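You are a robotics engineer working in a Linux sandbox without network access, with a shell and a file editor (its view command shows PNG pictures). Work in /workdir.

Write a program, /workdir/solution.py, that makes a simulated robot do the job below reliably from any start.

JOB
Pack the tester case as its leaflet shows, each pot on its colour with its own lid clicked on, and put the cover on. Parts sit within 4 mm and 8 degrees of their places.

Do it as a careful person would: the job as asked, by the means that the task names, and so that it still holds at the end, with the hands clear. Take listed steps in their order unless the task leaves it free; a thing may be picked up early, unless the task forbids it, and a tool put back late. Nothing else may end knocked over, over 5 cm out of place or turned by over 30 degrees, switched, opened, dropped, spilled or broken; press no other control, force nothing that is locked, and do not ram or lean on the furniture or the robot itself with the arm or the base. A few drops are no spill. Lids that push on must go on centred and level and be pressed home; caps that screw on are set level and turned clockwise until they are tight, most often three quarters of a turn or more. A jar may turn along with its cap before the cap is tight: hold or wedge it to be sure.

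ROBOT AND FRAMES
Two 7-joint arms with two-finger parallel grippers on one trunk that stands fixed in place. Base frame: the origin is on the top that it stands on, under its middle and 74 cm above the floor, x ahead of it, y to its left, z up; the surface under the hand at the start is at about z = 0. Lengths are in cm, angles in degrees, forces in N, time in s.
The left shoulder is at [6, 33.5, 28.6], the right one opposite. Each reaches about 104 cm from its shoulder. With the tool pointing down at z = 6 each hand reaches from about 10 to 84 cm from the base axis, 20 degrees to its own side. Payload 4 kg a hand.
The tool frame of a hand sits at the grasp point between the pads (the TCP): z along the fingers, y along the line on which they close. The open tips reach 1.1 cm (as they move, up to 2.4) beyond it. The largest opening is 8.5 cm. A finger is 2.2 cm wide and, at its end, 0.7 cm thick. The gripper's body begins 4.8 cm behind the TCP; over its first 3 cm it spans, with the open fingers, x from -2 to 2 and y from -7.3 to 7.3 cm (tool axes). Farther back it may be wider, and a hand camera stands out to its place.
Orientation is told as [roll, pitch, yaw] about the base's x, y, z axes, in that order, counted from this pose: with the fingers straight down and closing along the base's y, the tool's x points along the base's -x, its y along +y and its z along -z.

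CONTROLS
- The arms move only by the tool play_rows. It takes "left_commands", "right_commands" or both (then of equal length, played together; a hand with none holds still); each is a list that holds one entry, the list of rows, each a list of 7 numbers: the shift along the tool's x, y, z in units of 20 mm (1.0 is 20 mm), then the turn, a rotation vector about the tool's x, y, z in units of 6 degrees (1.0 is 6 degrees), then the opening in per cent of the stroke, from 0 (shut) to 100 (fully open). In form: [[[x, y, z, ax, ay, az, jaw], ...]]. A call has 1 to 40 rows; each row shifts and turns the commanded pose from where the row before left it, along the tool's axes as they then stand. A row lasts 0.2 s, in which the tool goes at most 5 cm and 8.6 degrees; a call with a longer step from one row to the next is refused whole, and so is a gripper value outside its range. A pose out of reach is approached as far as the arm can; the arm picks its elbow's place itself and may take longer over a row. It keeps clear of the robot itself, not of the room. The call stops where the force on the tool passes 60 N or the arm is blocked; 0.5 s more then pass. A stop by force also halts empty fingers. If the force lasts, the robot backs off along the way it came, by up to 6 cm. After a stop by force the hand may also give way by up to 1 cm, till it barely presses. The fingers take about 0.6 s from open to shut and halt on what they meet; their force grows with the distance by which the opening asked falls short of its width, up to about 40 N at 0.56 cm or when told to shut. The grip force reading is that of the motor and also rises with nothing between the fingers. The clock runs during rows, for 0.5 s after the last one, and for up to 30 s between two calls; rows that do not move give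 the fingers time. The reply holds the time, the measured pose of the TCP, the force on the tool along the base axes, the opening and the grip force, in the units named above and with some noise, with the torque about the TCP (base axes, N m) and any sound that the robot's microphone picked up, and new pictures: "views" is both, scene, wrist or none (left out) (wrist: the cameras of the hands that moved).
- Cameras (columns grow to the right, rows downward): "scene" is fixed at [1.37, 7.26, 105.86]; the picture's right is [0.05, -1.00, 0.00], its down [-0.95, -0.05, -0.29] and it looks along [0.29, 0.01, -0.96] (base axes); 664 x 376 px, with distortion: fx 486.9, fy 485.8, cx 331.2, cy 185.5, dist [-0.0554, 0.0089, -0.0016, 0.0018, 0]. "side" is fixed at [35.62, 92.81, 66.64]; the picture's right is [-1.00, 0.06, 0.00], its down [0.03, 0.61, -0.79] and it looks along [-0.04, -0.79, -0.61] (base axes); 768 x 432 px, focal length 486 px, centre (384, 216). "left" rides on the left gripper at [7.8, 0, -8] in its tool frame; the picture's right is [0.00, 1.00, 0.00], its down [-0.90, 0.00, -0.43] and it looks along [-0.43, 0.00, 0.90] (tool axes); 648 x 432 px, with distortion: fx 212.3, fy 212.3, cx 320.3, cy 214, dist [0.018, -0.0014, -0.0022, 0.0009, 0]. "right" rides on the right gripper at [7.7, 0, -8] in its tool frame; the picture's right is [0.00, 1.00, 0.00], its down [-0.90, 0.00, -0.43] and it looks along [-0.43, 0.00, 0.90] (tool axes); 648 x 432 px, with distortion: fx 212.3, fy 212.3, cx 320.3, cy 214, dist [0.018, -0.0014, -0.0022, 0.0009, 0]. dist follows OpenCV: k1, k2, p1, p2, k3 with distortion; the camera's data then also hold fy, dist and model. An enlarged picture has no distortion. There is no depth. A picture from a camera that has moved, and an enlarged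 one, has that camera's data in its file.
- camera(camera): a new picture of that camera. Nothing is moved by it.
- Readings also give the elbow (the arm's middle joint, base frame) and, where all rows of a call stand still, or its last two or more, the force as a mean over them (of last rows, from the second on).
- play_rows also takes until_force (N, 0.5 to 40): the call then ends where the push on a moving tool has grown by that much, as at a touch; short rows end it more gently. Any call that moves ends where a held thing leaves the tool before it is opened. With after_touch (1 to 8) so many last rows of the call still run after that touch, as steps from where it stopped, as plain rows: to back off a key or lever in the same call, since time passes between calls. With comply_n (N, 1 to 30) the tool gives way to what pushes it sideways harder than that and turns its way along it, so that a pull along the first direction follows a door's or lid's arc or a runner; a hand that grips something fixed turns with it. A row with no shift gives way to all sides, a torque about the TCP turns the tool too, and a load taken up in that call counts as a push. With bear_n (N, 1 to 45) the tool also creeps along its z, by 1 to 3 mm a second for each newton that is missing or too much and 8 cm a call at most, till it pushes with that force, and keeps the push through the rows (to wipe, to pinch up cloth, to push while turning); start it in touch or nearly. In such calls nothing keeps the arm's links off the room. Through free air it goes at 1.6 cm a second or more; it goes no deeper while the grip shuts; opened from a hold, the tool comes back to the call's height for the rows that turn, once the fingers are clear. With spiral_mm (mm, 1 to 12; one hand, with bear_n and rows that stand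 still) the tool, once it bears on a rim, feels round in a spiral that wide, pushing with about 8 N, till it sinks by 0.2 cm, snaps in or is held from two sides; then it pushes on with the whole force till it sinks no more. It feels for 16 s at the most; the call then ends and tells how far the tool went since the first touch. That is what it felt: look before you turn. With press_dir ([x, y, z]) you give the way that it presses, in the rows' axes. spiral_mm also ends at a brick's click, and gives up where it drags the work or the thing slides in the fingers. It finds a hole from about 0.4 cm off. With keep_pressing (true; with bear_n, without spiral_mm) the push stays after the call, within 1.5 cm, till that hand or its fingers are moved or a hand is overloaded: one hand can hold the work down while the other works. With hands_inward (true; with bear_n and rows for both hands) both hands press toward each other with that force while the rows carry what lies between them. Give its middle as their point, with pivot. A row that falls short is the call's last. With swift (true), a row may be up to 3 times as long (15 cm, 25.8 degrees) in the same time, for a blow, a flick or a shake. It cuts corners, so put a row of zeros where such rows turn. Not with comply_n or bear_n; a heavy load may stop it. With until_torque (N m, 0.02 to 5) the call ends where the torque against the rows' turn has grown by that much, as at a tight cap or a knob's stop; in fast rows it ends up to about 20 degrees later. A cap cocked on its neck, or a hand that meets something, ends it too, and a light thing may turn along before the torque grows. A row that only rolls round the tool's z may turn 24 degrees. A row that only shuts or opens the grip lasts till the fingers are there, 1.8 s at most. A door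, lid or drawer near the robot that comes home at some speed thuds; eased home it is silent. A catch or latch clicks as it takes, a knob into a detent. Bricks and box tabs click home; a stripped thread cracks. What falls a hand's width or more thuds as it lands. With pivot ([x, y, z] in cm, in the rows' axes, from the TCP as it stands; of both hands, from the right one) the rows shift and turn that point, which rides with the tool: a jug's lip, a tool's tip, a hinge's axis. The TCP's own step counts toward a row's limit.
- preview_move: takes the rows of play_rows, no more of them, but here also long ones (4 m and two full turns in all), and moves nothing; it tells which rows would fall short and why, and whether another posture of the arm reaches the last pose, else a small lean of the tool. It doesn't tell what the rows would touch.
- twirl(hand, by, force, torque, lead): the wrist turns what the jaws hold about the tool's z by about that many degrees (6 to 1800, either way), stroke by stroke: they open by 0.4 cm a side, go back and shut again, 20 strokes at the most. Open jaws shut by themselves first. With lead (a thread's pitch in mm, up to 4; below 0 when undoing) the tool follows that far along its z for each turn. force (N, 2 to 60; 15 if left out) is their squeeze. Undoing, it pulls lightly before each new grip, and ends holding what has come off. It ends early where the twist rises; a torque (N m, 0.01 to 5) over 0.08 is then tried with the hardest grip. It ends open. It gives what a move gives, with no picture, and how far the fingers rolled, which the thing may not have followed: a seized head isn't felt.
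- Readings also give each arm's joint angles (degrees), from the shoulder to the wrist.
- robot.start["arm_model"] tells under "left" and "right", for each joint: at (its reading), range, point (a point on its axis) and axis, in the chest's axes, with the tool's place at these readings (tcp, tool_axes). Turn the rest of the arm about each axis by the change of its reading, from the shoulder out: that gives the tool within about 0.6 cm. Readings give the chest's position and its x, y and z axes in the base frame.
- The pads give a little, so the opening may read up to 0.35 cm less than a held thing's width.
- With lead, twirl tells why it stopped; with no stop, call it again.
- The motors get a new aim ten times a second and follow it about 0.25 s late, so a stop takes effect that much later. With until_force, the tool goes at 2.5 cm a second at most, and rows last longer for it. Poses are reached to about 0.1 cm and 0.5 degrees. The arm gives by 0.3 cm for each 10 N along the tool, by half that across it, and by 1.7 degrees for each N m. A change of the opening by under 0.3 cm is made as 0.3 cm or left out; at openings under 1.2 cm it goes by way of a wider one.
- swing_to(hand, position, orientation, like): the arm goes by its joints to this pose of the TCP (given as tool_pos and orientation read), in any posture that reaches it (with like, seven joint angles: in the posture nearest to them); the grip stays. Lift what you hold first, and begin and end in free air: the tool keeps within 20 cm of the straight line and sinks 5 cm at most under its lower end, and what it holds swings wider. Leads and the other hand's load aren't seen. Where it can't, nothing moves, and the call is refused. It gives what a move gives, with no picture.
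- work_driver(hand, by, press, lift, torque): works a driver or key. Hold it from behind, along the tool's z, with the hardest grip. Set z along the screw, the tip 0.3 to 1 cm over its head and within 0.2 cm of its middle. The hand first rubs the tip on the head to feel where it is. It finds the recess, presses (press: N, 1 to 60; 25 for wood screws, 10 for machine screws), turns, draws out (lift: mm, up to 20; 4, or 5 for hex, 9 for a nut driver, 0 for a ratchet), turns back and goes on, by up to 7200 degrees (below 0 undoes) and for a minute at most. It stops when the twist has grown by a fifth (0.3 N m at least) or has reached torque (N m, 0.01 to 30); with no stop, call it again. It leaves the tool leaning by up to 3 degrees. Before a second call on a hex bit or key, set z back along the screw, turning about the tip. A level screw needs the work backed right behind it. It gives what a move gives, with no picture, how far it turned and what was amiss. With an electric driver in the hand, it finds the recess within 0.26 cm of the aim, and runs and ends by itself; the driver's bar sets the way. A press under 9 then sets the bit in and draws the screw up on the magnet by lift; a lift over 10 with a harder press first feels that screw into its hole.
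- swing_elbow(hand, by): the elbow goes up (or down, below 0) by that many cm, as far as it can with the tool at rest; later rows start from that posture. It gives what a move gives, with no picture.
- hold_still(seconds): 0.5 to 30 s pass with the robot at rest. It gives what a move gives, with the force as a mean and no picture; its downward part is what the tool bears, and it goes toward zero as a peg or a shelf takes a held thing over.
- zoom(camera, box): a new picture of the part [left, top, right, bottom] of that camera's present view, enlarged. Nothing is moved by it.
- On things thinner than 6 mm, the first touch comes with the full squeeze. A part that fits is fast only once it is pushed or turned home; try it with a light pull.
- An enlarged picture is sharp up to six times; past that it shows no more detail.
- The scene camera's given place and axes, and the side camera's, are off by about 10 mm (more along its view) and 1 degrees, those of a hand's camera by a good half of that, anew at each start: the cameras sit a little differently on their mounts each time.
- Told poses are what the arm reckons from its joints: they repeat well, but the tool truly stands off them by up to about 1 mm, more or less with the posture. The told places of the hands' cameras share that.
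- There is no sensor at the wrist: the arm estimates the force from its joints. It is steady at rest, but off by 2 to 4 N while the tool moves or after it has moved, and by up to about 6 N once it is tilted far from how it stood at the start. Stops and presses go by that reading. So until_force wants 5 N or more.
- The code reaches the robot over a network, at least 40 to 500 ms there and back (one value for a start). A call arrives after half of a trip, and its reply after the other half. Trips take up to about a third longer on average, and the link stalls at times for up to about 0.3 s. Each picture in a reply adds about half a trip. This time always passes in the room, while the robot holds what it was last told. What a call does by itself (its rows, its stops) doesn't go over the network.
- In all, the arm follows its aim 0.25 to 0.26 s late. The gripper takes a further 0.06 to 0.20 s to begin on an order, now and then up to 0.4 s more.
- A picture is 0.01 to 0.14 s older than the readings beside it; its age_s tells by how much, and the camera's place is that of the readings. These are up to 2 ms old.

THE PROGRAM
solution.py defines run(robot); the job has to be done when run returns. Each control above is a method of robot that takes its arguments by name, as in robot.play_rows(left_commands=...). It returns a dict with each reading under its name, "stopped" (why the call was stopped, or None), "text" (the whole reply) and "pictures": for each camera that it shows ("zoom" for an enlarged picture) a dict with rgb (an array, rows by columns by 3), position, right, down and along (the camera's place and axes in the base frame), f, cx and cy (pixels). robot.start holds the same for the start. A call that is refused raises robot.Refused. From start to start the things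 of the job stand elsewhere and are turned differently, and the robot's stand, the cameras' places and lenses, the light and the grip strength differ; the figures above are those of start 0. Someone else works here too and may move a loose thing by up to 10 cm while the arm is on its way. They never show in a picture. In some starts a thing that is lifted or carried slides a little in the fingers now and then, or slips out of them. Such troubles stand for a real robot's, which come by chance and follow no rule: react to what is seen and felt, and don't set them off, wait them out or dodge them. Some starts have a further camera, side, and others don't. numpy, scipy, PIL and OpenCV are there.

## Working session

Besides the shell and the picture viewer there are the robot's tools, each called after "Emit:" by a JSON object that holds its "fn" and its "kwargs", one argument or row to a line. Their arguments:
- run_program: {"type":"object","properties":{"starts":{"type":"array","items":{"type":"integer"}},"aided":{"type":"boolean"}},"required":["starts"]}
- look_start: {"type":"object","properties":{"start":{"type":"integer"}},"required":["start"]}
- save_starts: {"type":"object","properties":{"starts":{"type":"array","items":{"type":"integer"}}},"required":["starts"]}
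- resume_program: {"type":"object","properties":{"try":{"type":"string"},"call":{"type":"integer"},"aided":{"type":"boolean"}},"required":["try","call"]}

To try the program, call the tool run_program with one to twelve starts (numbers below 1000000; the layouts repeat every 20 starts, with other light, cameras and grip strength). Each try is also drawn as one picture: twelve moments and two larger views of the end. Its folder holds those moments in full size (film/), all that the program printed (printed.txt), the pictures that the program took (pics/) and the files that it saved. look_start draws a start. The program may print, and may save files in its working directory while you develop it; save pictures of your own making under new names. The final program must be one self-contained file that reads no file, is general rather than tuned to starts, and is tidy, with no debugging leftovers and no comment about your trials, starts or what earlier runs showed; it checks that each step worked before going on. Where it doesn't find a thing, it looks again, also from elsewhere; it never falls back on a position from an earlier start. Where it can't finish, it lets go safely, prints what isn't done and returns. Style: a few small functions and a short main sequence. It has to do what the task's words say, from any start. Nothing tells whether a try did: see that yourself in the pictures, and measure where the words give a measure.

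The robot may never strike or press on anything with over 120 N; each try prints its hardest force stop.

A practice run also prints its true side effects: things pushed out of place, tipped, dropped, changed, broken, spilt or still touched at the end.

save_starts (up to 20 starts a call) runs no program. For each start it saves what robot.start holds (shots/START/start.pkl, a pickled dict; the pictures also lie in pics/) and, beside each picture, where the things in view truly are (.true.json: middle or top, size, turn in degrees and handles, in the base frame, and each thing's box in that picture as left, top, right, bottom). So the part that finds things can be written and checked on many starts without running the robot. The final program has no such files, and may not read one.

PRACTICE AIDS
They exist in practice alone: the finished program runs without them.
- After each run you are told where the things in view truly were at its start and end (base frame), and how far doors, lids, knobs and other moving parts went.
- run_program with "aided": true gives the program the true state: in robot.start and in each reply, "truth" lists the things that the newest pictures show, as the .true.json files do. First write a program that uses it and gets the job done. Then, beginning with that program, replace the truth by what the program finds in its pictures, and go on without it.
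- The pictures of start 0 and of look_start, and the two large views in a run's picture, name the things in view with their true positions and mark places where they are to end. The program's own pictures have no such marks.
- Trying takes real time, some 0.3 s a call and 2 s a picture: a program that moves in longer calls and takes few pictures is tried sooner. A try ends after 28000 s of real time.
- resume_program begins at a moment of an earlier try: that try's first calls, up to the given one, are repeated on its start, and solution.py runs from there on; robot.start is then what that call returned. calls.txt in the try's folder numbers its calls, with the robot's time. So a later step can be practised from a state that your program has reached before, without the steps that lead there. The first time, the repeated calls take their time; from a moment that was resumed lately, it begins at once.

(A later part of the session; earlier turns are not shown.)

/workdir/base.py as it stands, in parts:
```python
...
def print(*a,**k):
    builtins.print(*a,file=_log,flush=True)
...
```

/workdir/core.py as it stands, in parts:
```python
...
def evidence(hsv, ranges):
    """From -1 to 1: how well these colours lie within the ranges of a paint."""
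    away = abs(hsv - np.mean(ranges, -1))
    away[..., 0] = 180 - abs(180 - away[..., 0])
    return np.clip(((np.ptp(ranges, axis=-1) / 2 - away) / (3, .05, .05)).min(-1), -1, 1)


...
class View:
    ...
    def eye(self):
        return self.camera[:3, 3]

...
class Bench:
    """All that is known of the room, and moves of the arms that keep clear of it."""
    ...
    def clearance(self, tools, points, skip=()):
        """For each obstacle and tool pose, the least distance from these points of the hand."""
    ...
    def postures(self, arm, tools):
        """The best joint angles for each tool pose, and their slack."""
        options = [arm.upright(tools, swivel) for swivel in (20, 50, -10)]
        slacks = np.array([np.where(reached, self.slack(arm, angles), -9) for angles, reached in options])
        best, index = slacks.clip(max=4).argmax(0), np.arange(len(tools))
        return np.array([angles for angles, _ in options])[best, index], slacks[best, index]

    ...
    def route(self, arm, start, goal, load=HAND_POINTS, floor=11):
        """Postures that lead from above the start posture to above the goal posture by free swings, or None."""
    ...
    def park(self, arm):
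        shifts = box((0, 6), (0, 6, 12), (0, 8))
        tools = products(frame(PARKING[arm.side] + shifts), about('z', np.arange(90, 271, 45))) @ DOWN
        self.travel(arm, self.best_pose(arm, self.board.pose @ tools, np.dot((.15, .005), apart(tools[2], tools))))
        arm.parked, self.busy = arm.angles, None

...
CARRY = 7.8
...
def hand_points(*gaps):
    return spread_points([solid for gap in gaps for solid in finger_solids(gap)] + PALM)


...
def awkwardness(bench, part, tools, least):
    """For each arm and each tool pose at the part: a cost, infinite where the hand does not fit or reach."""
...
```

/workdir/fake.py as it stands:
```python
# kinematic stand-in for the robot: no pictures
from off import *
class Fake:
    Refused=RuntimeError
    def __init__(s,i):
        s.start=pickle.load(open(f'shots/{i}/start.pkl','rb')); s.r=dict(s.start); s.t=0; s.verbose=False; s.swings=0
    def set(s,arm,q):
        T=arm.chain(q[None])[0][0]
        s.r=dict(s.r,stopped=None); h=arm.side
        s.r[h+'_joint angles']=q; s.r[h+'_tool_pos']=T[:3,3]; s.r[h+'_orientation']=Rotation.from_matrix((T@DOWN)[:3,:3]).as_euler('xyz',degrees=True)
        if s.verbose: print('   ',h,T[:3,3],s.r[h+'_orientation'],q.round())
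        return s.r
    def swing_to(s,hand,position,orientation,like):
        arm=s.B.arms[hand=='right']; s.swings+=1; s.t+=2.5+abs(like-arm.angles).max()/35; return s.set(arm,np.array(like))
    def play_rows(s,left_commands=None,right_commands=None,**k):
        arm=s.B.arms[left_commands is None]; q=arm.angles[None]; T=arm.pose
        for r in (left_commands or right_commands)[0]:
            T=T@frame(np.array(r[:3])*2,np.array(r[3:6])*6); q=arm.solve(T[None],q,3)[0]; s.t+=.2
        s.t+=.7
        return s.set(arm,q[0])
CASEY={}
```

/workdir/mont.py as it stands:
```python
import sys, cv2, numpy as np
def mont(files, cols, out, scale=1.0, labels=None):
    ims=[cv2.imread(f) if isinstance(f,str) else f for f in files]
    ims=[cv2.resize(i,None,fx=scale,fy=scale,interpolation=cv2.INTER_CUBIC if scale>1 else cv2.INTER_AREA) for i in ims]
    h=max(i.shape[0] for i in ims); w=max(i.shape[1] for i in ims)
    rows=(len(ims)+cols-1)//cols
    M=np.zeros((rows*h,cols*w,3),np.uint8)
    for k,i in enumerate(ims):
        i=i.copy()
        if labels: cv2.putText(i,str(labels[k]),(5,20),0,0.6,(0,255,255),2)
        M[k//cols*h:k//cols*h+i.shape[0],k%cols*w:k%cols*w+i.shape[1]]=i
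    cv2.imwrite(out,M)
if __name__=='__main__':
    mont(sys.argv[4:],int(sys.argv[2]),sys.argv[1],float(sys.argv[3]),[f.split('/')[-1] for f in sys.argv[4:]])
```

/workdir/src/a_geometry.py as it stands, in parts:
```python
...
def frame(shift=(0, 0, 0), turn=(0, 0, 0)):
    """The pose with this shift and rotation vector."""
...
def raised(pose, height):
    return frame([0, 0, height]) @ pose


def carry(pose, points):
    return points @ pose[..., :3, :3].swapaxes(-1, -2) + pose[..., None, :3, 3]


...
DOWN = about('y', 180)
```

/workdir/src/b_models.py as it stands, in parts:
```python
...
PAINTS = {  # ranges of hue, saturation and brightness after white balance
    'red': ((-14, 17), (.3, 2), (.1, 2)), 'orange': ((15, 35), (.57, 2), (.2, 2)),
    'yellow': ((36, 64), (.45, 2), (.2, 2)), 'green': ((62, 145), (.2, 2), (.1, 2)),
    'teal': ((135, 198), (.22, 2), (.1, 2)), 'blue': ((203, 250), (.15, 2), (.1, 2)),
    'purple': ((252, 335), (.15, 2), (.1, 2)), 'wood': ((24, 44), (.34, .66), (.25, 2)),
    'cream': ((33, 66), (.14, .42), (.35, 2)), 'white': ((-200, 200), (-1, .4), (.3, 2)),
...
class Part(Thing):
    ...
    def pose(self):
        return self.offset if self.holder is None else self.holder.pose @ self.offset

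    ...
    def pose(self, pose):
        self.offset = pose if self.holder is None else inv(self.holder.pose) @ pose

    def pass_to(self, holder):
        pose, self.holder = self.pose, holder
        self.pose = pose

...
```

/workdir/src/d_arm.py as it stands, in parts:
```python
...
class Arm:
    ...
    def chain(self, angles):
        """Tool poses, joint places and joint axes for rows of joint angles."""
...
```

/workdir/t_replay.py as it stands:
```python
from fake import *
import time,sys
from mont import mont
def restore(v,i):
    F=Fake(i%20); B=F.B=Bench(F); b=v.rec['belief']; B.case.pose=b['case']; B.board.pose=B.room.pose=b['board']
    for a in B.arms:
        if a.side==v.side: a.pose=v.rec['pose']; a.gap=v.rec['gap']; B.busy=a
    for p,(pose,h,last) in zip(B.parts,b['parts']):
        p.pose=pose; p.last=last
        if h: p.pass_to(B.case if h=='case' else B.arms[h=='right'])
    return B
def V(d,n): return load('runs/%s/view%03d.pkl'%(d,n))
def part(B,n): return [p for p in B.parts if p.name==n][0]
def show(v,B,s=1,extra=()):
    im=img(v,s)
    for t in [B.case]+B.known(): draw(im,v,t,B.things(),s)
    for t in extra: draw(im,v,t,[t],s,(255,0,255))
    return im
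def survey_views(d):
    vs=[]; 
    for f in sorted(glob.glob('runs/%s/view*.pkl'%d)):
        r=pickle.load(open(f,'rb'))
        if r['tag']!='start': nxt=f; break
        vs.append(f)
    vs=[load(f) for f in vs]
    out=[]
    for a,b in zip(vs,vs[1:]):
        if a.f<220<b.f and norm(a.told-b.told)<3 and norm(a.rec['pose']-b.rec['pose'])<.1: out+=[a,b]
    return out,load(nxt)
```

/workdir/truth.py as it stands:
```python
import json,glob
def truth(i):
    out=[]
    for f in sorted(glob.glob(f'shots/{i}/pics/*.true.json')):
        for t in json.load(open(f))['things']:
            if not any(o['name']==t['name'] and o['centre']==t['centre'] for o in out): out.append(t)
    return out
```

View /workdir/runs/017_start38/film.png

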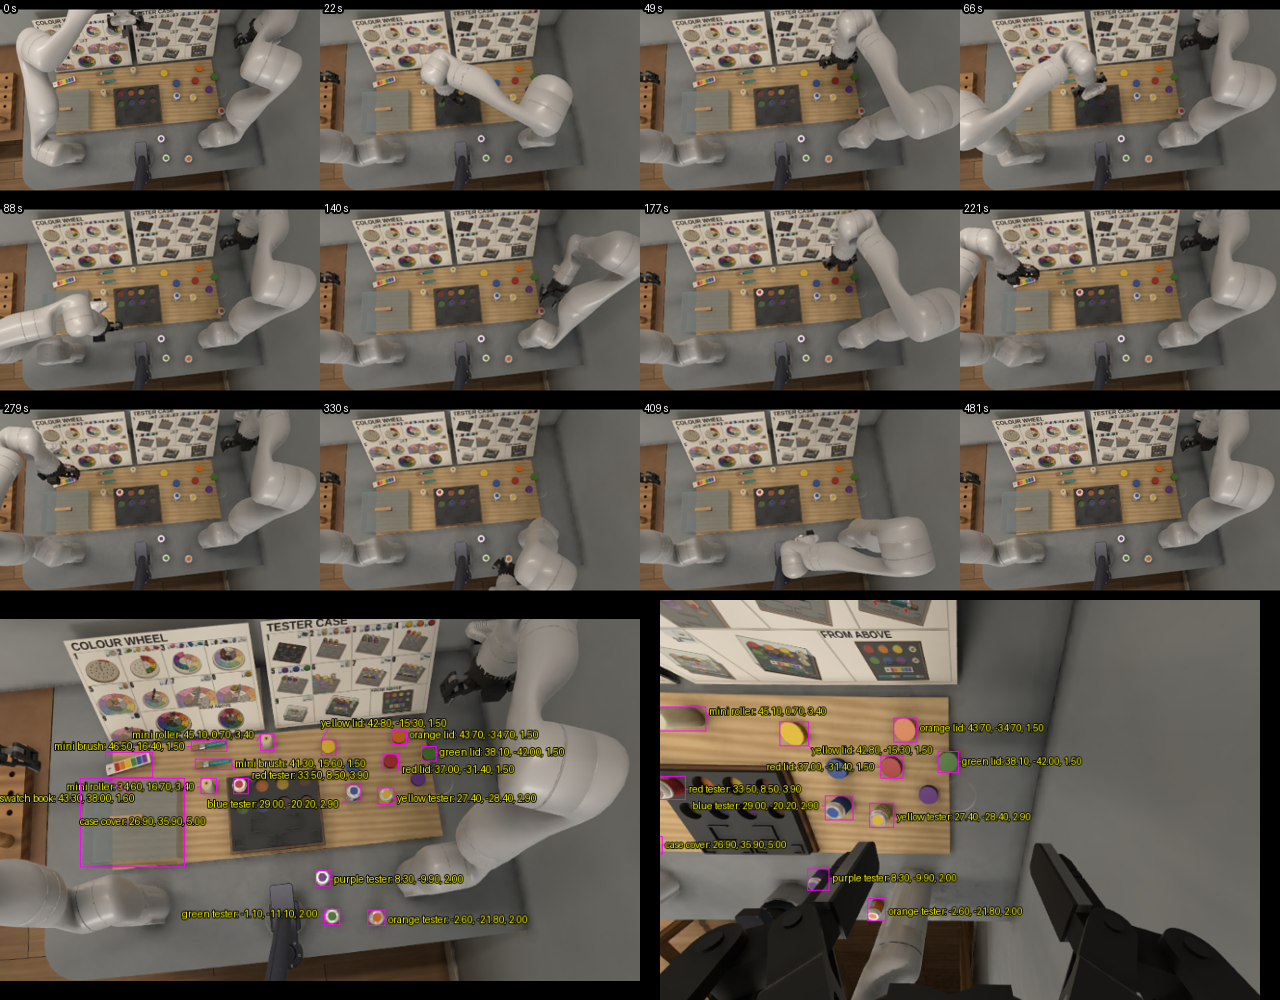

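```bash
cd /workdir && sed -n '135,139p' runs/017_start38/calls.txt | cut -c1-300; python - <<'E'
import sys; sys.path.insert(0,'/workdir')
from truth import truth
import numpy as np
for i in range(20):
    T=truth(i); print(i,[(t['name'][:6],round(t['centre'][0],1),round(t['centre'][1],1)) for t in T if t['centre'][0]<14])
E
cat > tmp/r1.py <<'E'
import sys; sys.path.insert(0,'/workdir')
from t_replay import *
v=V('017_start38',51); B=restore(v,38); p=part(B,'orange pot'); p.pose=frame([-2.62,-21.9,2.0])
B.busy=B.arms[0]; B.park(B.arms[0]); arm=B.arms[1]
T=frame([-3.23,-21.52,4.42],Rotation.from_euler('xyz',[-0.2,-29.8,-32.9],degrees=True).as_rotvec(degrees=True))@DOWN
q,s=B.postures(arm,T[None]); print(q,s); arm.angles=q[0]; arm.pose=arm.aim=T; p.pass_to(arm)
goals=B.case.pose@p.seat@p.symmetries
c=awkwardness(B,p,goals@inv(p.offset),.05)[1]; print(c)
load=np.vstack([hand_points(p.width),carry(p.offset,p.shape.corners)])
def dbg(self, arm, first, last, load, floor):
    angles = np.linspace(first, last, 4 + int(abs(last - first).max() / 5))
    tools, slack = arm.chain(angles)[0], self.slack(arm, angles)
    stray = tools[:, :3, 3] - np.linspace(*tools[[0, -1], :3, 3], len(tools))
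    gaps = self.clearance(tools, load).min(0)
    print('  ',first.round(),last.round(),np.round([slack[0],slack.min(),gaps[0],gaps.min(),stray[:,2].min(),norm(stray,axis=1).max(),carry(tools, load)[..., 2].min()],1))
    return old(self,arm,first,last,load,floor)
old=Bench.swing_is_free; Bench.swing_is_free=dbg
g=goals[c.argmin()]@inv(p.offset); g=raised(g,5.9)
print(B.route(arm,arm.angles,B.postures(arm,g[None])[0][0],load=load,floor=CARRY))
E
python tmp/r1.py
```

```text
135 330.2 s play_rows
136 334.5 s play_rows
137 336.3 s play_rows
138 338.5 s play_rows
139 339.7 s play_rows
0 [('orange', 10.4, 15.1), ('yellow', 13.6, -23.1), ('green ', 9.1, 2.3)]
1 [('orange', 9.9, -7.7), ('purple', 12.7, 17.2)]
2 [('orange', 7.0, 6.3), ('purple', 13.9, -14.0)]
3 []
4 []
5 []
6 [('orange', 13.2, -11.3)]
7 [('orange', 12.6, 12.8), ('yellow', 13.3, -24.3), ('purple', 10.3, 2.1)]
8 [('green ', 9.0, -4.7), ('purple', 13.7, -20.5)]
9 []
10 [('orange', 9.2, 4.5), ('green ', 13.6, -15.1)]
11 [('purple', 0.4, -11.1)]
12 [('green ', 7.1, -14.7)]
13 [('green ', 7.7, 6.0)]
14 [('purple', 13.2, -19.6)]
15 [('orange', 6.0, -10.5), ('purple', 5.3, -23.1)]
16 [('green ', 3.1, -14.0), ('purple', 13.3, -14.4)]
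17 [('yellow', 8.0, -21.6), ('green ', 13.1, -10.5)]
18 [('orange', -2.7, -21.9), ('green ', -1.1, -11.1), ('purple', 8.3, -9.9)]
19 [('red te', 6.6, -22.5)]
[[130.17  37.31 -10.   134.57  15.05  39.41  -6.97]] [1.86]
[6.16  inf 5.33 5.03 4.9  5.07 5.37 4.26 3.98 3.84 3.82 3.97 4.42 4.91 4.9   inf 6.33 6.24 5.28 4.31 3.96 4.07 4.54 6.17]
   [126.  24. -14. 131.  10.  56.  -2.] [ 46.  33.  20. 112. -56.  51. -50.] [ 2.7 -5.8  3.  -3.2 -1.4 16.3  6.3]
   [124.  18. -16. 129.   9.  64.  -0.] [ 48.  29.  22. 110. -52.  55. -56.] [ 3.3 -5.7  3.  -2.8 -1.4 16.5  9.8]
   [122.  12. -18. 125.   7.  73.   2.] [ 49.  24.  24. 107. -47.  60. -63.] [ 4.3 -4.9  3.  -3.  -1.4 16.3 14.3]
   [120.   4. -19. 116.   5.  90.   7.] [ 52.  18.  27.  99. -41.  70. -73.] [ 4.  -4.   3.  -2.8 -1.5 15.7 22.1]
   [126.  24. -14. 131.  10.  56.  -2.] [ 74.  30.  20. 116. -16.  64.  -3.] [ 2.7 -6.3  3.  -2.4 -0.1  3.9  7.6]
   [124.  18. -16. 129.   9.  64.  -0.] [ 74.  23.  20. 113. -14.  72.  -6.] [ 3.3 -5.8  3.  -1.8 -0.2  4.  11.3]
   [122.  12. -18. 125.   7.  73.   2.] [ 74.  16.  20. 108. -11.  83.  -8.] [ 4.3 -4.9  3.  -1.4 -0.3  4.2 15.8]
   [120.   4. -19. 116.   5.  90.   7.] [ 49.   9. -10.  92.  -7. 102. -17.] [ 4.  -3.7  3.  -1.  -0.3  4.6 23.8]
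   [126.  24. -14. 131.  10.  56.  -2.] [ 68.  36.  20. 103. -15.  71.  -1.] [ 2.7 -8.1  3.  -2.9 -0.2  6.7  7.5]
   [124.  18. -16. 129.   9.  64.  -0.] [ 68.  30.  20. 101. -13.  78.  -2.] [ 3.3 -7.4  3.  -2.9 -0.2  6.9 11.3]
   [122.  12. -18. 125.   7.  73.   2.] [ 68.  24.  20.  95. -11.  88.  -3.] [ 4.3 -6.4  3.  -2.7 -0.2  7.1 15.8]
   [120.   4. -19. 116.   5.  90.   7.] [ 46.  18. -10.  80.  -5. 105. -14.] [ 4.  -5.3  3.  -2.4 -0.   7.4 23.8]
   [126.  24. -14. 131.  10.  56.  -2.] [ 63.  43.  20.  88. -14.  79.   1.] [ 2.7 -9.2  3.  -2.9 -0.3  9.8  7.5]
   [124.  18. -16. 129.   9.  64.  -0.] [ 62.  38.  20.  86. -13.  85.   1.] [ 3.3 -8.5  3.  -2.9 -0.2 10.1 11.3]
   [122.  12. -18. 125.   7.  73.   2.] [ 62.  33.  20.  80. -12.  95.   1.] [ 4.3 -7.8  3.  -3.  -0.  10.3 15.8]
None
```

```bash
cd /workdir && sed -n '199,203p;223,250p' runs/017_start27/log.txt | cut -c1-170; cat > tmp/r2.py <<'E'
import sys; sys.path.insert(0,'/workdir')
from t_replay import *
v=V('017_start27',51); B=restore(v,27); p=part(B,'purple pot'); p.pose=frame([10.31,2.27,2.02])
B.busy=B.arms[1]; B.park(B.arms[1]); arm=B.arms[0]
T=frame([11.01,2.35,4.46],Rotation.from_euler('xyz',[0,30,2],degrees=True).as_rotvec(degrees=True))@DOWN
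q,s=B.postures(arm,T[None]); print(q,s); arm.angles=q[0]; arm.pose=arm.aim=T; p.pass_to(arm)
goals=B.case.pose@p.seat@p.symmetries
tools=goals@inv(p.offset)
c=awkwardness(B,p,tools,.05)[0]+norm(((tools @ B.arms[0].camera_in_hand) - B.case.pose)[:, :2, 3], axis=1) / 12; print(c)
load=np.vstack([hand_points(p.width),carry(p.offset,p.shape.corners)])
def dbg(self, arm, first, last, load, floor):
    angles = np.linspace(first, last, 4 + int(abs(last - first).max() / 5))
    tools, slack = arm.chain(angles)[0], self.slack(arm, angles)
    stray = tools[:, :3, 3] - np.linspace(*tools[[0, -1], :3, 3], len(tools))
    gaps = self.clearance(tools, load).min(0)
    print('  ',first.round(),last.round(),np.round([slack[0],slack.min(),gaps[0],gaps.min(),stray[:,2].min(),norm(stray,axis=1).max(),carry(tools, load)[..., 2].min()],1))
    return old(self,arm,first,last,load,floor)
old=Bench.swing_is_free; Bench.swing_is_free=dbg
g=goals[c.argmin()]@inv(p.offset); g=raised(g,5.9)
t=time.time(); print(B.route(arm,arm.angles,B.postures(arm,g[None])[0][0],load=load,floor=CARRY),time.time()-t)
E
python tmp/r2.py; grep -c "found no way" runs/*/log.txt | grep -v ":0"
```

```text
  view 50 blue pot f=330
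   check blue pot 1.47 0.97 [  1.37   2.75   3.99   1.35   0.19 -89.88] [1.4 2.8 3.9] [ 0.85 53.63  1.  ]
PART purple pot 0 [10.23  2.2   2.1   0.    0.   85.27]
  [145] 332.0 swing l n=0  [12.32, 2.01, 13.59] [0.0, 30.0, -4.8] F [0.4, 1.2, 0.6] gap 4.04  
  [146] 333.1 play_ l n=2  [12.46, 1.97, 13.14] [0.0, 30.1, -4.8] F [-0.6, 0.8, 1.3] gap 6.65  
  [160] 359.0 play_ l n=1  [25.6, -2.23, 5.37] [-0.5, 30.6, 47.8] F [-0.5, -0.2, 2.0] gap 4.04  
  [161] 360.6 play_ l n=4  [26.63, -1.05, 13.94] [-0.5, 30.6, 47.8] F [0.4, 0.1, 0.3] gap 4.04  
PART purple pot 1 None
  [162] 371.3 swing l n=0  [22.98, -2.52, 19.42] [-0.2, -0.1, 179.9] F [-1.0, 1.3, 0.1] gap 4.04  
  [163] 372.4 play_ l n=2  [22.84, -2.48, 19.38] [0.2, 0.0, 179.9] F [0.3, 0.4, 0.6] gap 8.52  
  view 56 purple pot f=212
  view 57 purple pot f=425
   found purple pot 1.46 [25.04 -2.73  2.91] tilt 0.0 moved 0.15 TRUE-err [-0.06  0.07  0.01] tilt 0/0
   look 0.4s missing []
  [166] 376.0 swing l n=0  [25.03, -2.68, 14.02] [-0.2, -0.1, 171.7] F [0.9, 0.0, 1.0] gap 8.52  
  [167] 377.2 play_ l n=2  [25.07, -2.79, 14.09] [0.3, 0.2, 171.7] F [0.2, 1.8, 0.9] gap 6.65  
  view 58 purple pot f=534
   found purple pot 1.38 [25.   -2.73  2.93] tilt 0.0 moved 0.05 TRUE-err [-0.1   0.07  0.03] tilt 0/0
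   look 0.2s missing []
  [169] 379.6 play_ l n=2  [24.97, -2.84, 14.1] [-0.1, 0.0, 176.0] F [0.2, 0.6, 0.9] gap 5.04  
  [170] 383.9 play_ l n=8 {'until_force': 8} [25.0, -2.69, 5.09] [0.2, 0.1, 176.0] F [-0.1, -0.2, 0.9] gap 5.04  
  [171] 385.8 play_ l n=1  [25.01, -2.7, 5.13] [0.2, 0.2, 176.0] F [-0.1, -0.5, 1.0] gap 3.55  
  [172] 387.2 play_ l n=3  [25.0, -2.7, 12.04] [0.2, 0.2, 176.0] F [-0.9, 0.8, 0.4] gap 3.55  
  [173] 392.9 swing l n=0  [32.98, 12.77, 11.98] [0.2, 0.3, -44.9] F [-1.1, -0.4, -0.6] gap 3.55  
  [174] 394.0 play_ l n=2  [33.04, 12.92, 12.05] [0.2, 0.3, -44.9] F [-0.7, -1.9, -0.6] gap 3.55  
  view 59 purple pot f=212
  view 60 purple pot f=771
   sight  [0.21 0.06 0.01] [-0. -0.  0.] [ 0.96 68.38  0.62] TRUE-err [0.06 0.12 0.04] tilt 0/0
  [177] 397.7 play_ l n=4 {'until_force': 8} [33.2, 12.63, 8.32] [0.2, 0.4, -44.4] F [-0.9, 0.9, -0.2] gap 3.55  
  view 61 purple pot f=212
  view 62 purple pot f=771
   sight  [ 0.   -0.03 -0.06] [-0. -0.  0.] [ 0.97 68.35  0.63] TRUE-err [0.   0.12 0.07] tilt 0/0
  [180] 403.7 play_ l n=14 {'until_force': 6} [33.17, 12.58, 6.14] [-0.3, 0.5, -44.5] F [-1.4, 0.8, 1.4] gap 3.55 stopped in row 14 (left hand): the force on the tool cha
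[[ 48.3   40.01 -10.   122.38 -31.34  38.61 149.29]] [3.43]
[6.23  inf 7.16 8.24 6.87 6.74  inf  inf  inf  inf  inf  inf  inf 5.94 4.66 4.28 4.64 5.24 5.53  inf 5.8  6.27 6.08 7.21]
   [ 50.  28.  -8. 120. -28.  52. 142.] [  78.   28.   20.  122.   28.   44. -129.] [ 5.2  5.1  0.   0.  -3.1  4.4  4.3]
   [ 50.  24.  -7. 118. -27.  58. 139.] [  78.   23.   20.  119.   27.   51. -126.] [ 5.9  5.6  0.   0.  -3.1  4.2  7.7]
[[  50.4    23.91   -6.76  117.76  -27.01   57.92  139.49]
 [  78.19   23.49   19.7   119.44   27.48   50.74 -126.38]] 0.2524144649505615
runs/016_start24/log.txt:1
runs/017_start27/log.txt:1
```

```bash
cd /workdir && grep -E "^PART|proud|check|pressed|TROUBLE|SLID|lost|found|spiral from|missing" runs/017_start23/log.txt | cut -c1-170 | grep -vE "look .*missing \[\]" | awk 'NR<=19 || /PART orange lid 0/{f=1} NR<=19{print; next} /PART yellow lid/{f=0} /PART roller/{f=1} /PART swatch/{f=0} f' | head -100
```

```text
   found red pot 1.44 [ 29.56 -15.54   3.01] tilt 0.0  TRUE-err [-0.04 -0.04  0.11] tilt 0/0
   found orange pot 1.37 [ 22.33 -15.91   2.86] tilt 0.0  TRUE-err [-0.07 -0.01 -0.04] tilt 0/0
   found yellow pot 1.4 [ 29.48 -31.63   3.09] tilt 1.0  TRUE-err [-0.02 -0.03  0.19] tilt 1/0
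   found green pot 1.06 [ 22.35 -25.78   3.21] tilt 1.0  TRUE-err [0.05 0.02 0.31] tilt 1/0
   found blue pot 1.25 [32.59 -5.01  2.94] tilt 0.0  TRUE-err [-0.11 -0.01  0.04] tilt 0/0
   found purple pot 1.28 [18.94 -8.22  2.39] tilt 19.0  TRUE-err [-0.06 -0.02 -0.01] tilt 19/20
   found red lid 1.83 [ 42.46 -29.84   1.64] tilt 4.0  TRUE-err [-0.04 -0.04  0.14] tilt 4/0
   found orange lid 1.79 [ 36.26 -32.74   1.39] tilt 14.0  TRUE-err [-0.04  0.06  0.09] tilt 14/24
   found yellow lid 0.93 [48.62 -8.71  1.5 ] tilt 0.0  TRUE-err [-0.08 -0.01 -0.  ] tilt 0/0
   found green lid 1.73 [ 39.94 -19.81   1.51] tilt 0.0  TRUE-err [-0.06 -0.01  0.01] tilt 0/0
   found blue lid 1.47 [41.09 -8.75  1.5 ] tilt 0.0  
   found purple lid 1.65 [ 48.67 -16.68   1.5 ] tilt 0.0  
   found roller 1.04 [48.81 -2.98  3.35] tilt 0.0  TRUE-err [-0.09  0.02 -0.05] tilt 0/0
   found swatch book 1.67 [48.06 40.35  1.6 ] tilt 0.0  TRUE-err [-0.14  0.05 -0.  ] tilt 0/0
   found brush 1.28 [46.06 19.02  1.51] tilt 0.0  TRUE-err [-0.14  0.02  0.01] tilt 0/0
   found brush 1.32 [50.56 21.93  1.72] tilt 3.0  TRUE-err [-0.14  0.13  0.22] tilt 3/0
   found cover 1.46 [27.61 41.05  5.05] tilt 1.0  TRUE-err [-0.09  0.05  0.05] tilt 1/0
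   look 390.2s missing ['roller']
PART red pot 0 [  29.56  -15.54    3.01   -0.     -0.   -147.78]
   found red pot 1.48 [ 29.47 -15.5    2.93] tilt 0.0 moved 0.12 TRUE-err [-0.13  0.    0.03] tilt 0/0
   look 0.5s missing ['roller']
   proud 0.0 hold [  0.11   0.16   2.21  89.43 155.89   0.56] [ 0.91 64.17  0.65] case [31.57 10.36  0.03  0.    0.    0.16] [ 0.88 91.14  0.98]
   check red pot 1.52 0.93 [  6.79   8.16   3.93  -0.1    0.37 104.45] [6.8 8.2 3.9] [ 0.88 94.62  0.94]
PART orange pot 0 [  22.33  -15.91    2.86   -0.53    0.2  -136.05]
   found orange pot 1.35 [ 22.25 -15.81   2.94] tilt 0.0 moved 0.15 TRUE-err [-0.15  0.09  0.04] tilt 0/0
   look 0.7s missing ['roller']
   proud 0.03 hold [  -0.08    0.17    2.22 -142.56  109.23   -1.66] [ 0.94 74.05  0.39] case [31.55 10.39  0.01  0.    0.    0.12] [ 0.9  90.24  0.93]
   check orange pot 1.4 0.96 [  6.76   2.75   3.97   0.72  -0.11 -45.44] [6.8 2.8 3.9] [ 0.89 83.37  1.  ]
PART yellow pot 0 [ 29.48 -31.63   3.09  -0.83  -0.43 -67.58]
   found yellow pot 1.39 [ 29.47 -31.66   3.  ] tilt 0.0 moved 0.10 TRUE-err [-0.03 -0.06  0.1 ] tilt 0/0
   look 0.8s missing ['roller']
   proud 0.11 hold [  -0.42   -0.06    2.25 -119.18  118.55  -16.49] [ 0.92 66.38  0.47] case [31.66 10.23  0.07  0.    0.   -0.01] [ 0.79 78.71  0.91]
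   check yellow pot 1.4 0.87 [   6.77   -2.49    4.03   -0.19    1.94 -149.76] [ 6.8 -2.6  3.9] [ 0.81 73.55  0.85]
PART green pot 0 [ 22.27 -25.84   2.99   0.49   0.35 134.66]
   found green pot 1.18 [ 22.23 -25.86   2.93] tilt 0.0 moved 0.08 TRUE-err [-0.07 -0.06  0.03] tilt 0/0
   look 1.3s missing ['roller']
   proud -0.04 hold [   0.34   -0.04    2.35  100.55 -133.16  -12.96] [ 0.91 70.55  0.5 ] case [31.75 10.22  0.07  0.    0.    0.1 ] [ 0.79 56.45  0.97]
   check green pot 1.38 0.9 [  1.31   8.2    4.    -0.3   -0.25 -47.48] [1.4 8.2 3.9] [ 0.79 56.3   1.  ]
PART blue pot 0 [ 32.59  -5.01   2.94  -0.    -0.   -93.66]
   found blue pot 1.22 [32.7  -5.01  2.93] tilt 0.0 moved 0.12 TRUE-err [ 0.   -0.01  0.03] tilt 0/0
   look 0.8s missing ['roller']
   proud 0.01 hold [ -0.09   0.01   2.13 178.05 -20.18   1.16] [ 0.92 70.32  0.36] case [31.67 10.29  0.06  0.    0.    0.08] [ 0.84 56.63  1.  ]
   check blue pot 1.35 0.92 [  1.46   2.74   3.99  -0.52   0.05 -30.23] [1.4 2.8 3.9] [ 0.8  50.52  1.  ]
PART purple pot 0 [ 18.86  -8.09   2.36  -9.62 -17.19  59.62]
   found purple pot 1.45 [19.   -8.27  2.56] tilt 18.0 moved 0.30 TRUE-err [-0.   -0.07  0.16] tilt 18/20
   look 0.6s missing ['roller']
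   proud 0.08 hold [ -0.4    0.01   2.33  44.68 159.82   8.32] [ 0.87 64.18  0.6 ] case [31.64 10.27  0.07  0.    0.    0.  ] [ 0.78 24.89  1.  ]
   check purple pot 1.43 0.9 [   1.38   -2.49    4.02    1.4     0.2  -105.43] [ 1.4 -2.6  3.9] [ 0.82 35.71  1.  ]
PART red lid 0 [ 42.46 -29.84   1.64  -4.09   1.54  24.08]
   found red lid 1.75 [ 42.48 -29.84   1.57] tilt 1.0 moved 0.07 TRUE-err [-0.02 -0.04  0.07] tilt 1/0
   look 1.1s missing ['roller']
   proud 0.18 hold [   0.1    -0.09    2.24 -178.07    0.61   -0.61] [ 0.91 86.7   0.99] case [31.73 10.22  0.06  0.    0.   -0.11] [ 0.77 30.32  1.  ]
   pressed 0.02 -0.16 1
PART orange lid 0 [ 36.34 -32.72   1.46  19.41 -10.43  77.63]
   found orange lid 1.86 [ 36.29 -32.85   1.43] tilt 20.0 moved 0.14 TRUE-err [-0.01 -0.05  0.13] tilt 20/24
   look 0.2s missing ['roller']
   sight SLID [ 0.06 -0.   -0.09] [ 3. -6.  0.] [ 0.88 89.61  0.86] TRUE-err [ 0.02 -0.11  0.25] tilt 6/7
   spiral from 0.96 [38.59 13.42  9.16]
   proud 0.8 hold [ -0.23  -0.     2.41  -0.52 167.11  -0.05] [ 0.92 84.63  0.98] case [31.72 10.33  0.1   0.    0.   -0.13] [ 0.75 27.82  1.  ]
TROUBLE it has slipped out
PART orange lid 1 None
   look 6.4s missing ['orange lid', 'roller']
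   look 6.5s missing ['orange lid', 'roller']
   lost yellow lid
   lost roller
   look 9.5s missing ['orange lid', 'yellow lid', 'roller', 'roller']
   look 2.5s missing ['orange lid', 'yellow lid', 'roller', 'roller']
   found roller 0.91 [23.05 23.7   2.31] tilt 89.0  TRUE-err [-24.95  -7.4   -1.09] tilt 89/0
   look 8.1s missing ['orange lid', 'yellow lid', 'roller']
   found orange lid 1.28 [38.11 13.29  4.91] tilt 5.0 moved 2.50 TRUE-err [-0.49  0.19 -0.89] tilt 5/0
   found yellow lid 1.8 [48.58 -8.56  1.53] tilt 0.0 moved 0.10 TRUE-err [-0.12  0.14  0.03] tilt 0/0
   lost roller
   found roller 1.27 [48.77 -2.91  3.4 ] tilt 0.0 moved 0.06 TRUE-err [-0.13  0.09 -0.  ] tilt 0/0
   look 11.2s missing ['roller']
   pressed -0.05 -0.25 1
PART roller 0 None
   look 6.0s missing ['roller']
   look 10.0s missing ['roller']
   look 7.5s missing ['roller']
   look 1.9s missing ['roller']
   look 6.5s missing ['roller']
   look 9.3s missing ['roller']
   look 9.7s missing ['roller']
TROUBLE it is not to be seen
PART roller 1 None
   look 2.9s missing ['roller']
   look 9.6s missing ['roller']
   lost roller
   look 13.8s missing ['roller', 'roller']
   look 4.8s missing ['roller', 'roller']
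   look 11.4s missing ['roller', 'roller']
   found roller 1.29 [48.79 -2.96  3.37] tilt 0.0 moved 37.08 TRUE-err [-0.11  0.04 -0.03] tilt 0/0
   look 14.0s missing ['roller']
   found roller 1.32 [48.73 -2.95  3.42] tilt 0.0 moved 0.08 TRUE-err [-0.17  0.05  0.02] tilt 0/0
   look 4.8s missing ['roller']
   proud 0.07 hold [  0.19  -0.05   2.24 143.12 108.8   -0.4 ] [ 0.92 68.95  0.03] case [31.67 10.41  0.04  0.    0.   -0.23] [ 0.83 25.79  1.  ]
   check roller 1.46 0.96 [ 6.78 -8.28  4.37  1.01  0.41 30.13] [ 6.8 -8.3  4.4] [ 0.8  25.31  1.  ]
PART roller 0 None
   look 6.5s missing ['roller']
   lost swatch book
```

```bash
cd /workdir && sed -n '/PART orange lid 0/,/PART orange lid 1/p' runs/017_start23/log.txt | cut -c1-200; grep -E "^PART|proud|check|pressed|TROUBLE|SLID|lost|found|spiral from|missing" runs/017_start23/log.txt | sed -n '/PART roller 0/,/PART swatch/p' | tail -42 | cut -c1-150 | grep -v "look "; python - <<'E'
import sys; sys.path.insert(0,'/workdir')
from t_replay import *
vs,n=survey_views('017_start23')
print([(v.file[-7:-4],v.side,v.eye.round()) for v in vs], vs[0].rec['gains'], vs[-1].rec['gains'])
B=restore(n,23)
cv2.imwrite('tmp/a.png',np.vstack([np.hstack([show(v,B) for v in vs[k:k+2]]) for k in (6,8)]))
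E
```

```text
PART orange lid 0 [ 36.34 -32.72   1.46  19.41 -10.43  77.63]
  [183] 408.7 swing r n=0  [36.83, -33.82, 13.79] [7.5, -7.0, 78.9] F [-1.1, 0.9, 1.1] gap 0.0  
  [184] 409.7 play_ r n=2  [36.88, -33.67, 12.74] [8.0, -6.8, 78.9] F [-0.2, 0.5, 0.6] gap 6.8  
  view 62 orange lid f=535
   found orange lid 1.86 [ 36.29 -32.85   1.43] tilt 20.0 moved 0.14 TRUE-err [-0.01 -0.05  0.13] tilt 20/24
   look 0.2s missing ['roller']
  [186] 412.2 play_ r n=2  [36.76, -33.9, 12.73] [6.8, -7.3, 80.0] F [-0.5, 1.1, 1.6] gap 5.2  
  [187] 416.4 play_ r n=7 {'until_force': 8} [36.49, -33.44, 3.75] [6.4, -7.5, 80.0] F [-2.6, -0.6, 1.0] gap 5.2  
  [188] 418.0 play_ r n=1  [36.5, -33.51, 3.91] [6.5, -7.4, 80.0] F [-3.1, -1.8, 5.6] gap 3.67  
  [189] 419.2 play_ r n=3  [36.41, -33.41, 11.52] [6.3, -7.4, 80.0] F [-0.9, 1.1, 0.8] gap 3.67  
  [190] 423.4 swing r n=0  [38.55, 13.26, 10.92] [0.1, 12.1, 90.1] F [-1.0, 0.7, 0.4] gap 3.64  
  [191] 424.4 play_ r n=2  [38.55, 13.28, 11.01] [0.1, 12.0, 89.6] F [-1.4, 1.0, 1.0] gap 3.64  
  view 63 orange lid f=212
  view 64 orange lid f=932
   sight SLID [ 0.06 -0.   -0.09] [ 3. -6.  0.] [ 0.88 89.61  0.86] TRUE-err [ 0.02 -0.11  0.25] tilt 6/7
  [194] 426.8 play_ r n=2 {'until_force': 8} [38.66, 13.62, 9.82] [2.8, 17.6, 89.8] F [-3.9, 1.6, 0.5] gap 3.64  
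  view 65 orange lid f=212
  view 66 orange lid f=919
   sight  [-0.   -0.03 -0.06] [-3.  5.  0.] [ 0.92 84.63  0.98] TRUE-err [ 0.05 -0.09  0.26] tilt 5/3
  [197] 430.8 play_ r n=12 {'until_force': 6} [38.59, 13.42, 9.16] [-0.1, 12.7, 90.0] F [0.3, 1.0, 1.9] gap 0.0 stopped in row 8 (right hand): the force on the tool changed by as much as was asked; th
   spiral from 0.96 [38.59 13.42  9.16]
  [198] 448.0 play_ r n=2 {'bear_n': 8} [38.66, 13.35, 9.0] [-0.2, 12.6, 90.1] F [-2.0, -0.7, 7.1] gap 0.0  
   proud 0.8 hold [ -0.23  -0.     2.41  -0.52 167.11  -0.05] [ 0.92 84.63  0.98] case [31.72 10.33  0.1   0.    0.   -0.13] [ 0.75 27.82  1.  ]
  [199] 449.0 play_ r n=2  [38.69, 13.14, 9.36] [0.3, 12.7, 90.7] F [-1.1, 1.5, -1.1] gap 0.0  
  [200] 449.9 play_ r n=2 {'until_force': 8} [38.51, 13.45, 9.76] [-0.3, 13.1, 90.0] F [0.3, 0.7, 0.0] gap 0.0  
  view 67 orange lid f=212
  view 68 orange lid f=919
   sight  [0. 0. 0.] [-0.  0.  0.] [ 0.92 84.63  0.98] TRUE-err [-0.07  0.03  1.56] tilt 0/0
TROUBLE it has slipped out
  [203] 451.4 play_ r n=1  [38.51, 13.45, 9.78] [-0.3, 13.1, 90.0] F [0.3, 0.7, 0.0] gap 0.61  
  [204] 452.8 play_ r n=4  [38.52, 14.14, 18.75] [-0.3, 13.0, 90.0] F [-0.4, -0.8, 1.4] gap 0.61  
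PART orange lid 1 None
   found swatch book 1.09 [48.03 40.38  1.6 ] tilt 0.0 moved 0.05 TRUE-err [-0.17  0.08 -0.  ] tilt 0/0
TROUBLE it is not to be seen
PART roller 1 None
   lost swatch book
   found swatch book 1.15 [48.01 40.39  1.6 ] tilt 0.0 moved 0.05 TRUE-err [-0.19  0.09 -0.  ] tilt 0/0
TROUBLE it is not to be seen
PART roller 2 None
   lost swatch book
   found swatch book 1.22 [48.1  40.44  1.6 ] tilt 0.0 moved 0.08 TRUE-err [-0.1   0.14 -0.  ] tilt 0/0
TROUBLE it is not to be seen
PART roller 3 None
   found roller 0.95 [47.88 31.19  3.4 ] tilt 0.0 moved 34.16 TRUE-err [-0.12  0.09 -0.  ] tilt 0/0
   found roller 1.39 [47.92 31.12  3.43] tilt 0.0 moved 0.09 TRUE-err [-0.08  0.02  0.03] tilt 0/0
   proud 0.04 hold [   0.04   -0.03    2.17 -108.16  143.39    0.16] [ 0.89 72.37 -0.11] case [31.7  10.41  0.06  0.    0.   -0.22] [ 0.8  28.48  1.  
   check roller 1.43 0.96 [   1.38   -8.33    4.41   -0.33    0.28 -164.64] [ 1.4 -8.3  4.4] [ 0.88 25.18  1.  ]
PART swatch book 0 [48.1  40.32  1.61  0.    0.   87.1 ]
[('007', 'right', array([ 47., -17.,  36.])), ('008', 'right', array([ 47., -17.,  36.])), ('009', 'right', array([ 31., -17.,  32.])), ('010', 'right', array([ 31., -17.,  32.])), ('015', 'left', array([20., 12., 36.])), ('016', 'left', array([20., 12., 36.])), ('017', 'left', array([47., 10., 36.])), ('018', 'left', array([47., 10., 36.])), ('019', 'left', array([47., 37., 36.])), ('020', 'left', array([47., 37., 36.]))] [1.02 1.02 0.98] [0.91 0.92 0.85]Traceback (most recent call last):
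  File "<stdin>", line 6, in <module>
    return _nx.concatenate(arrs, 1, dtype=dtype, casting=casting)
           ~~~~~~~~~~~~~~~^^^^^^^^^^^^^^^^^^^^^^^^^^^^^^^^^^^^^^^
ValueError: all the input array dimensions except for the concatenation axis must match exactly, but along dimension 0, the array at index 0 has size 432 and the array at index 1 has size 436
```

View /workdir/tmp/a.png

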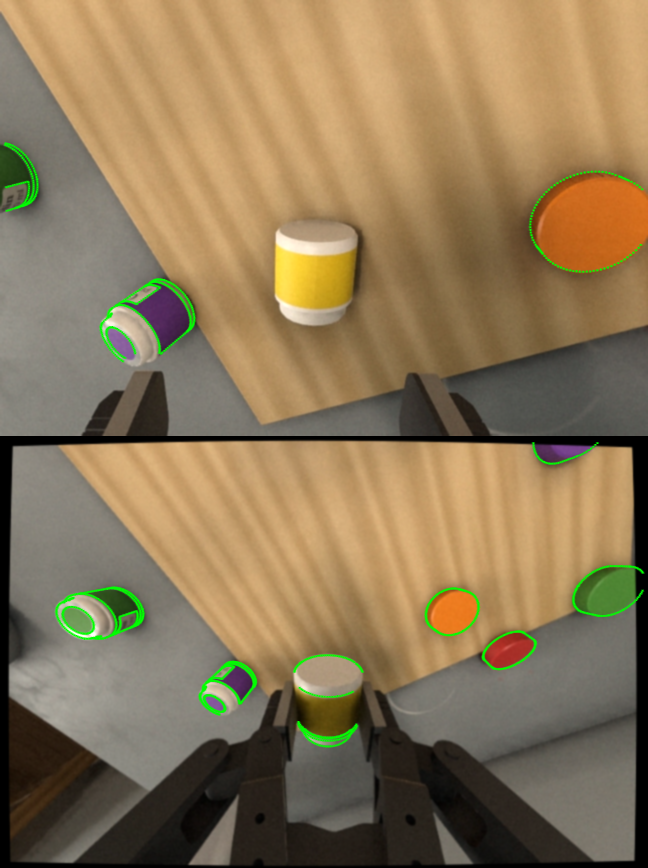

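```bash
cd /workdir && cat >> t_replay.py <<'E'
def grid(ims,cols=2,f='tmp/a.png'):
    ims=[cv2.resize(i,(648,432)) for i in ims]; ims+=[ims[0]*0]*(-len(ims)%cols)
    cv2.imwrite(f,np.vstack([np.hstack(ims[k:k+cols]) for k in range(0,len(ims),cols)]))
E
python - <<'E'
import sys; sys.path.insert(0,'/workdir')
from t_replay import *
vs,n=survey_views('017_start23')
B=restore(n,23)
grid([show(v,B) for v in vs[6:10]])
E
```

```text
(no output)
```

View /workdir/tmp/a.png

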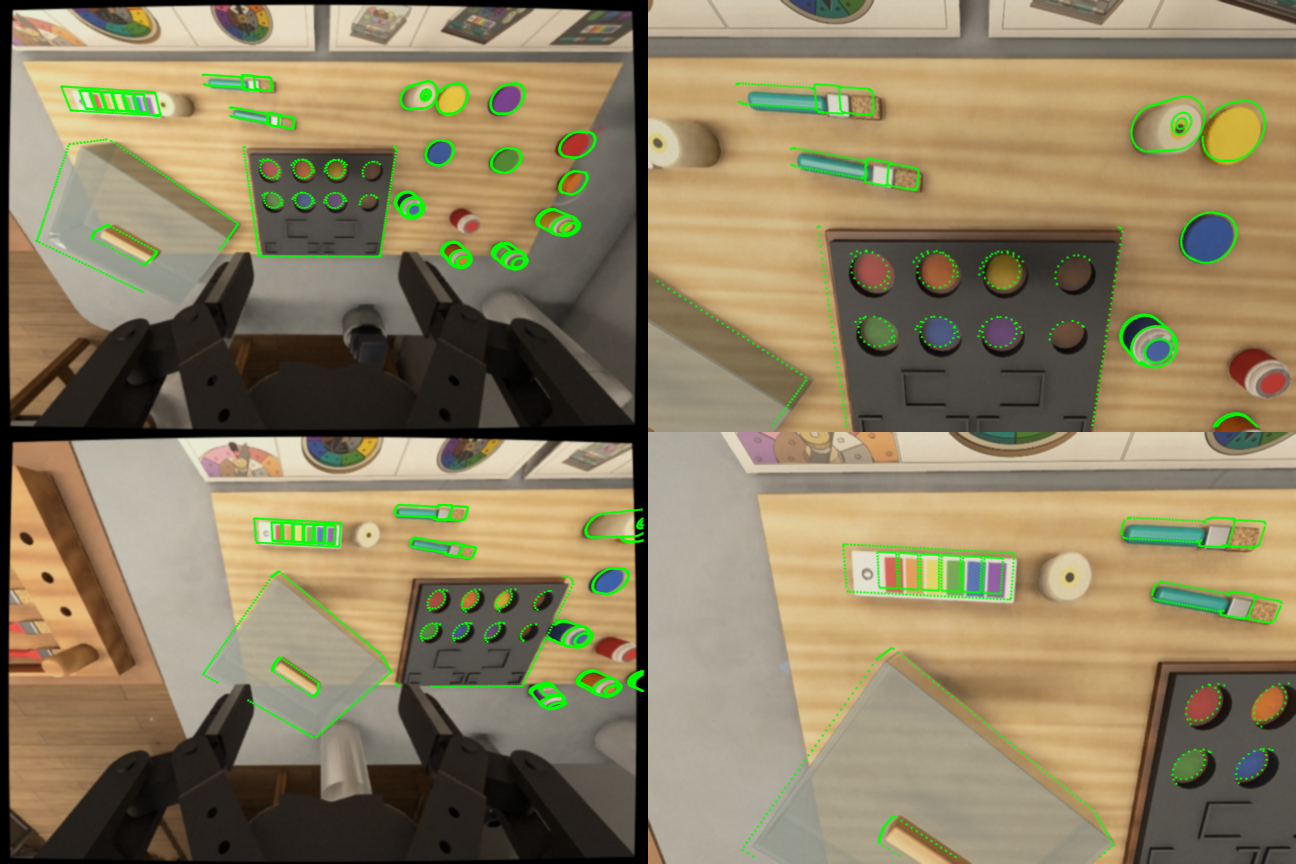

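```bash
cd /workdir && cat > tmp/b1.py <<'E'
import sys; sys.path.insert(0,'/workdir')
from t_replay import *
vs,n=survey_views('017_start23')
ims=[]
for v in vs[7:10]:
    small=np.uint8(cv2.resize(v.rgb,None,fx=1/8,fy=1/8,interpolation=cv2.INTER_AREA).clip(0,1)*255)
    bg=cv2.resize(cv2.medianBlur(small,15),v.rgb.shape[1::-1])/255
    ch=lambda c:c/(c.max(-1,keepdims=True)+.05)
    d=norm(ch(v.rgb)-ch(bg),axis=-1)
    e=evidence(v.hsv,PAINTS['cream'])>.3
    im=img(v); im[e]=(255,0,0); im[e&(d>.07)]=(0,0,255); ims+=[im,cv2.cvtColor(np.uint8((d*1000).clip(0,255)),cv2.COLOR_GRAY2BGR)]
v=vs[9]; print(v.hsv[135,405],v.hsv[160,415],v.hsv[100,415],v.hsv[200,415])
grid(ims)
E
python tmp/b1.py
```

```text
[42.42  0.24  0.85] [42.95  0.23  0.85] [35.24  0.45  0.78] [36.93  0.41  0.79]
```

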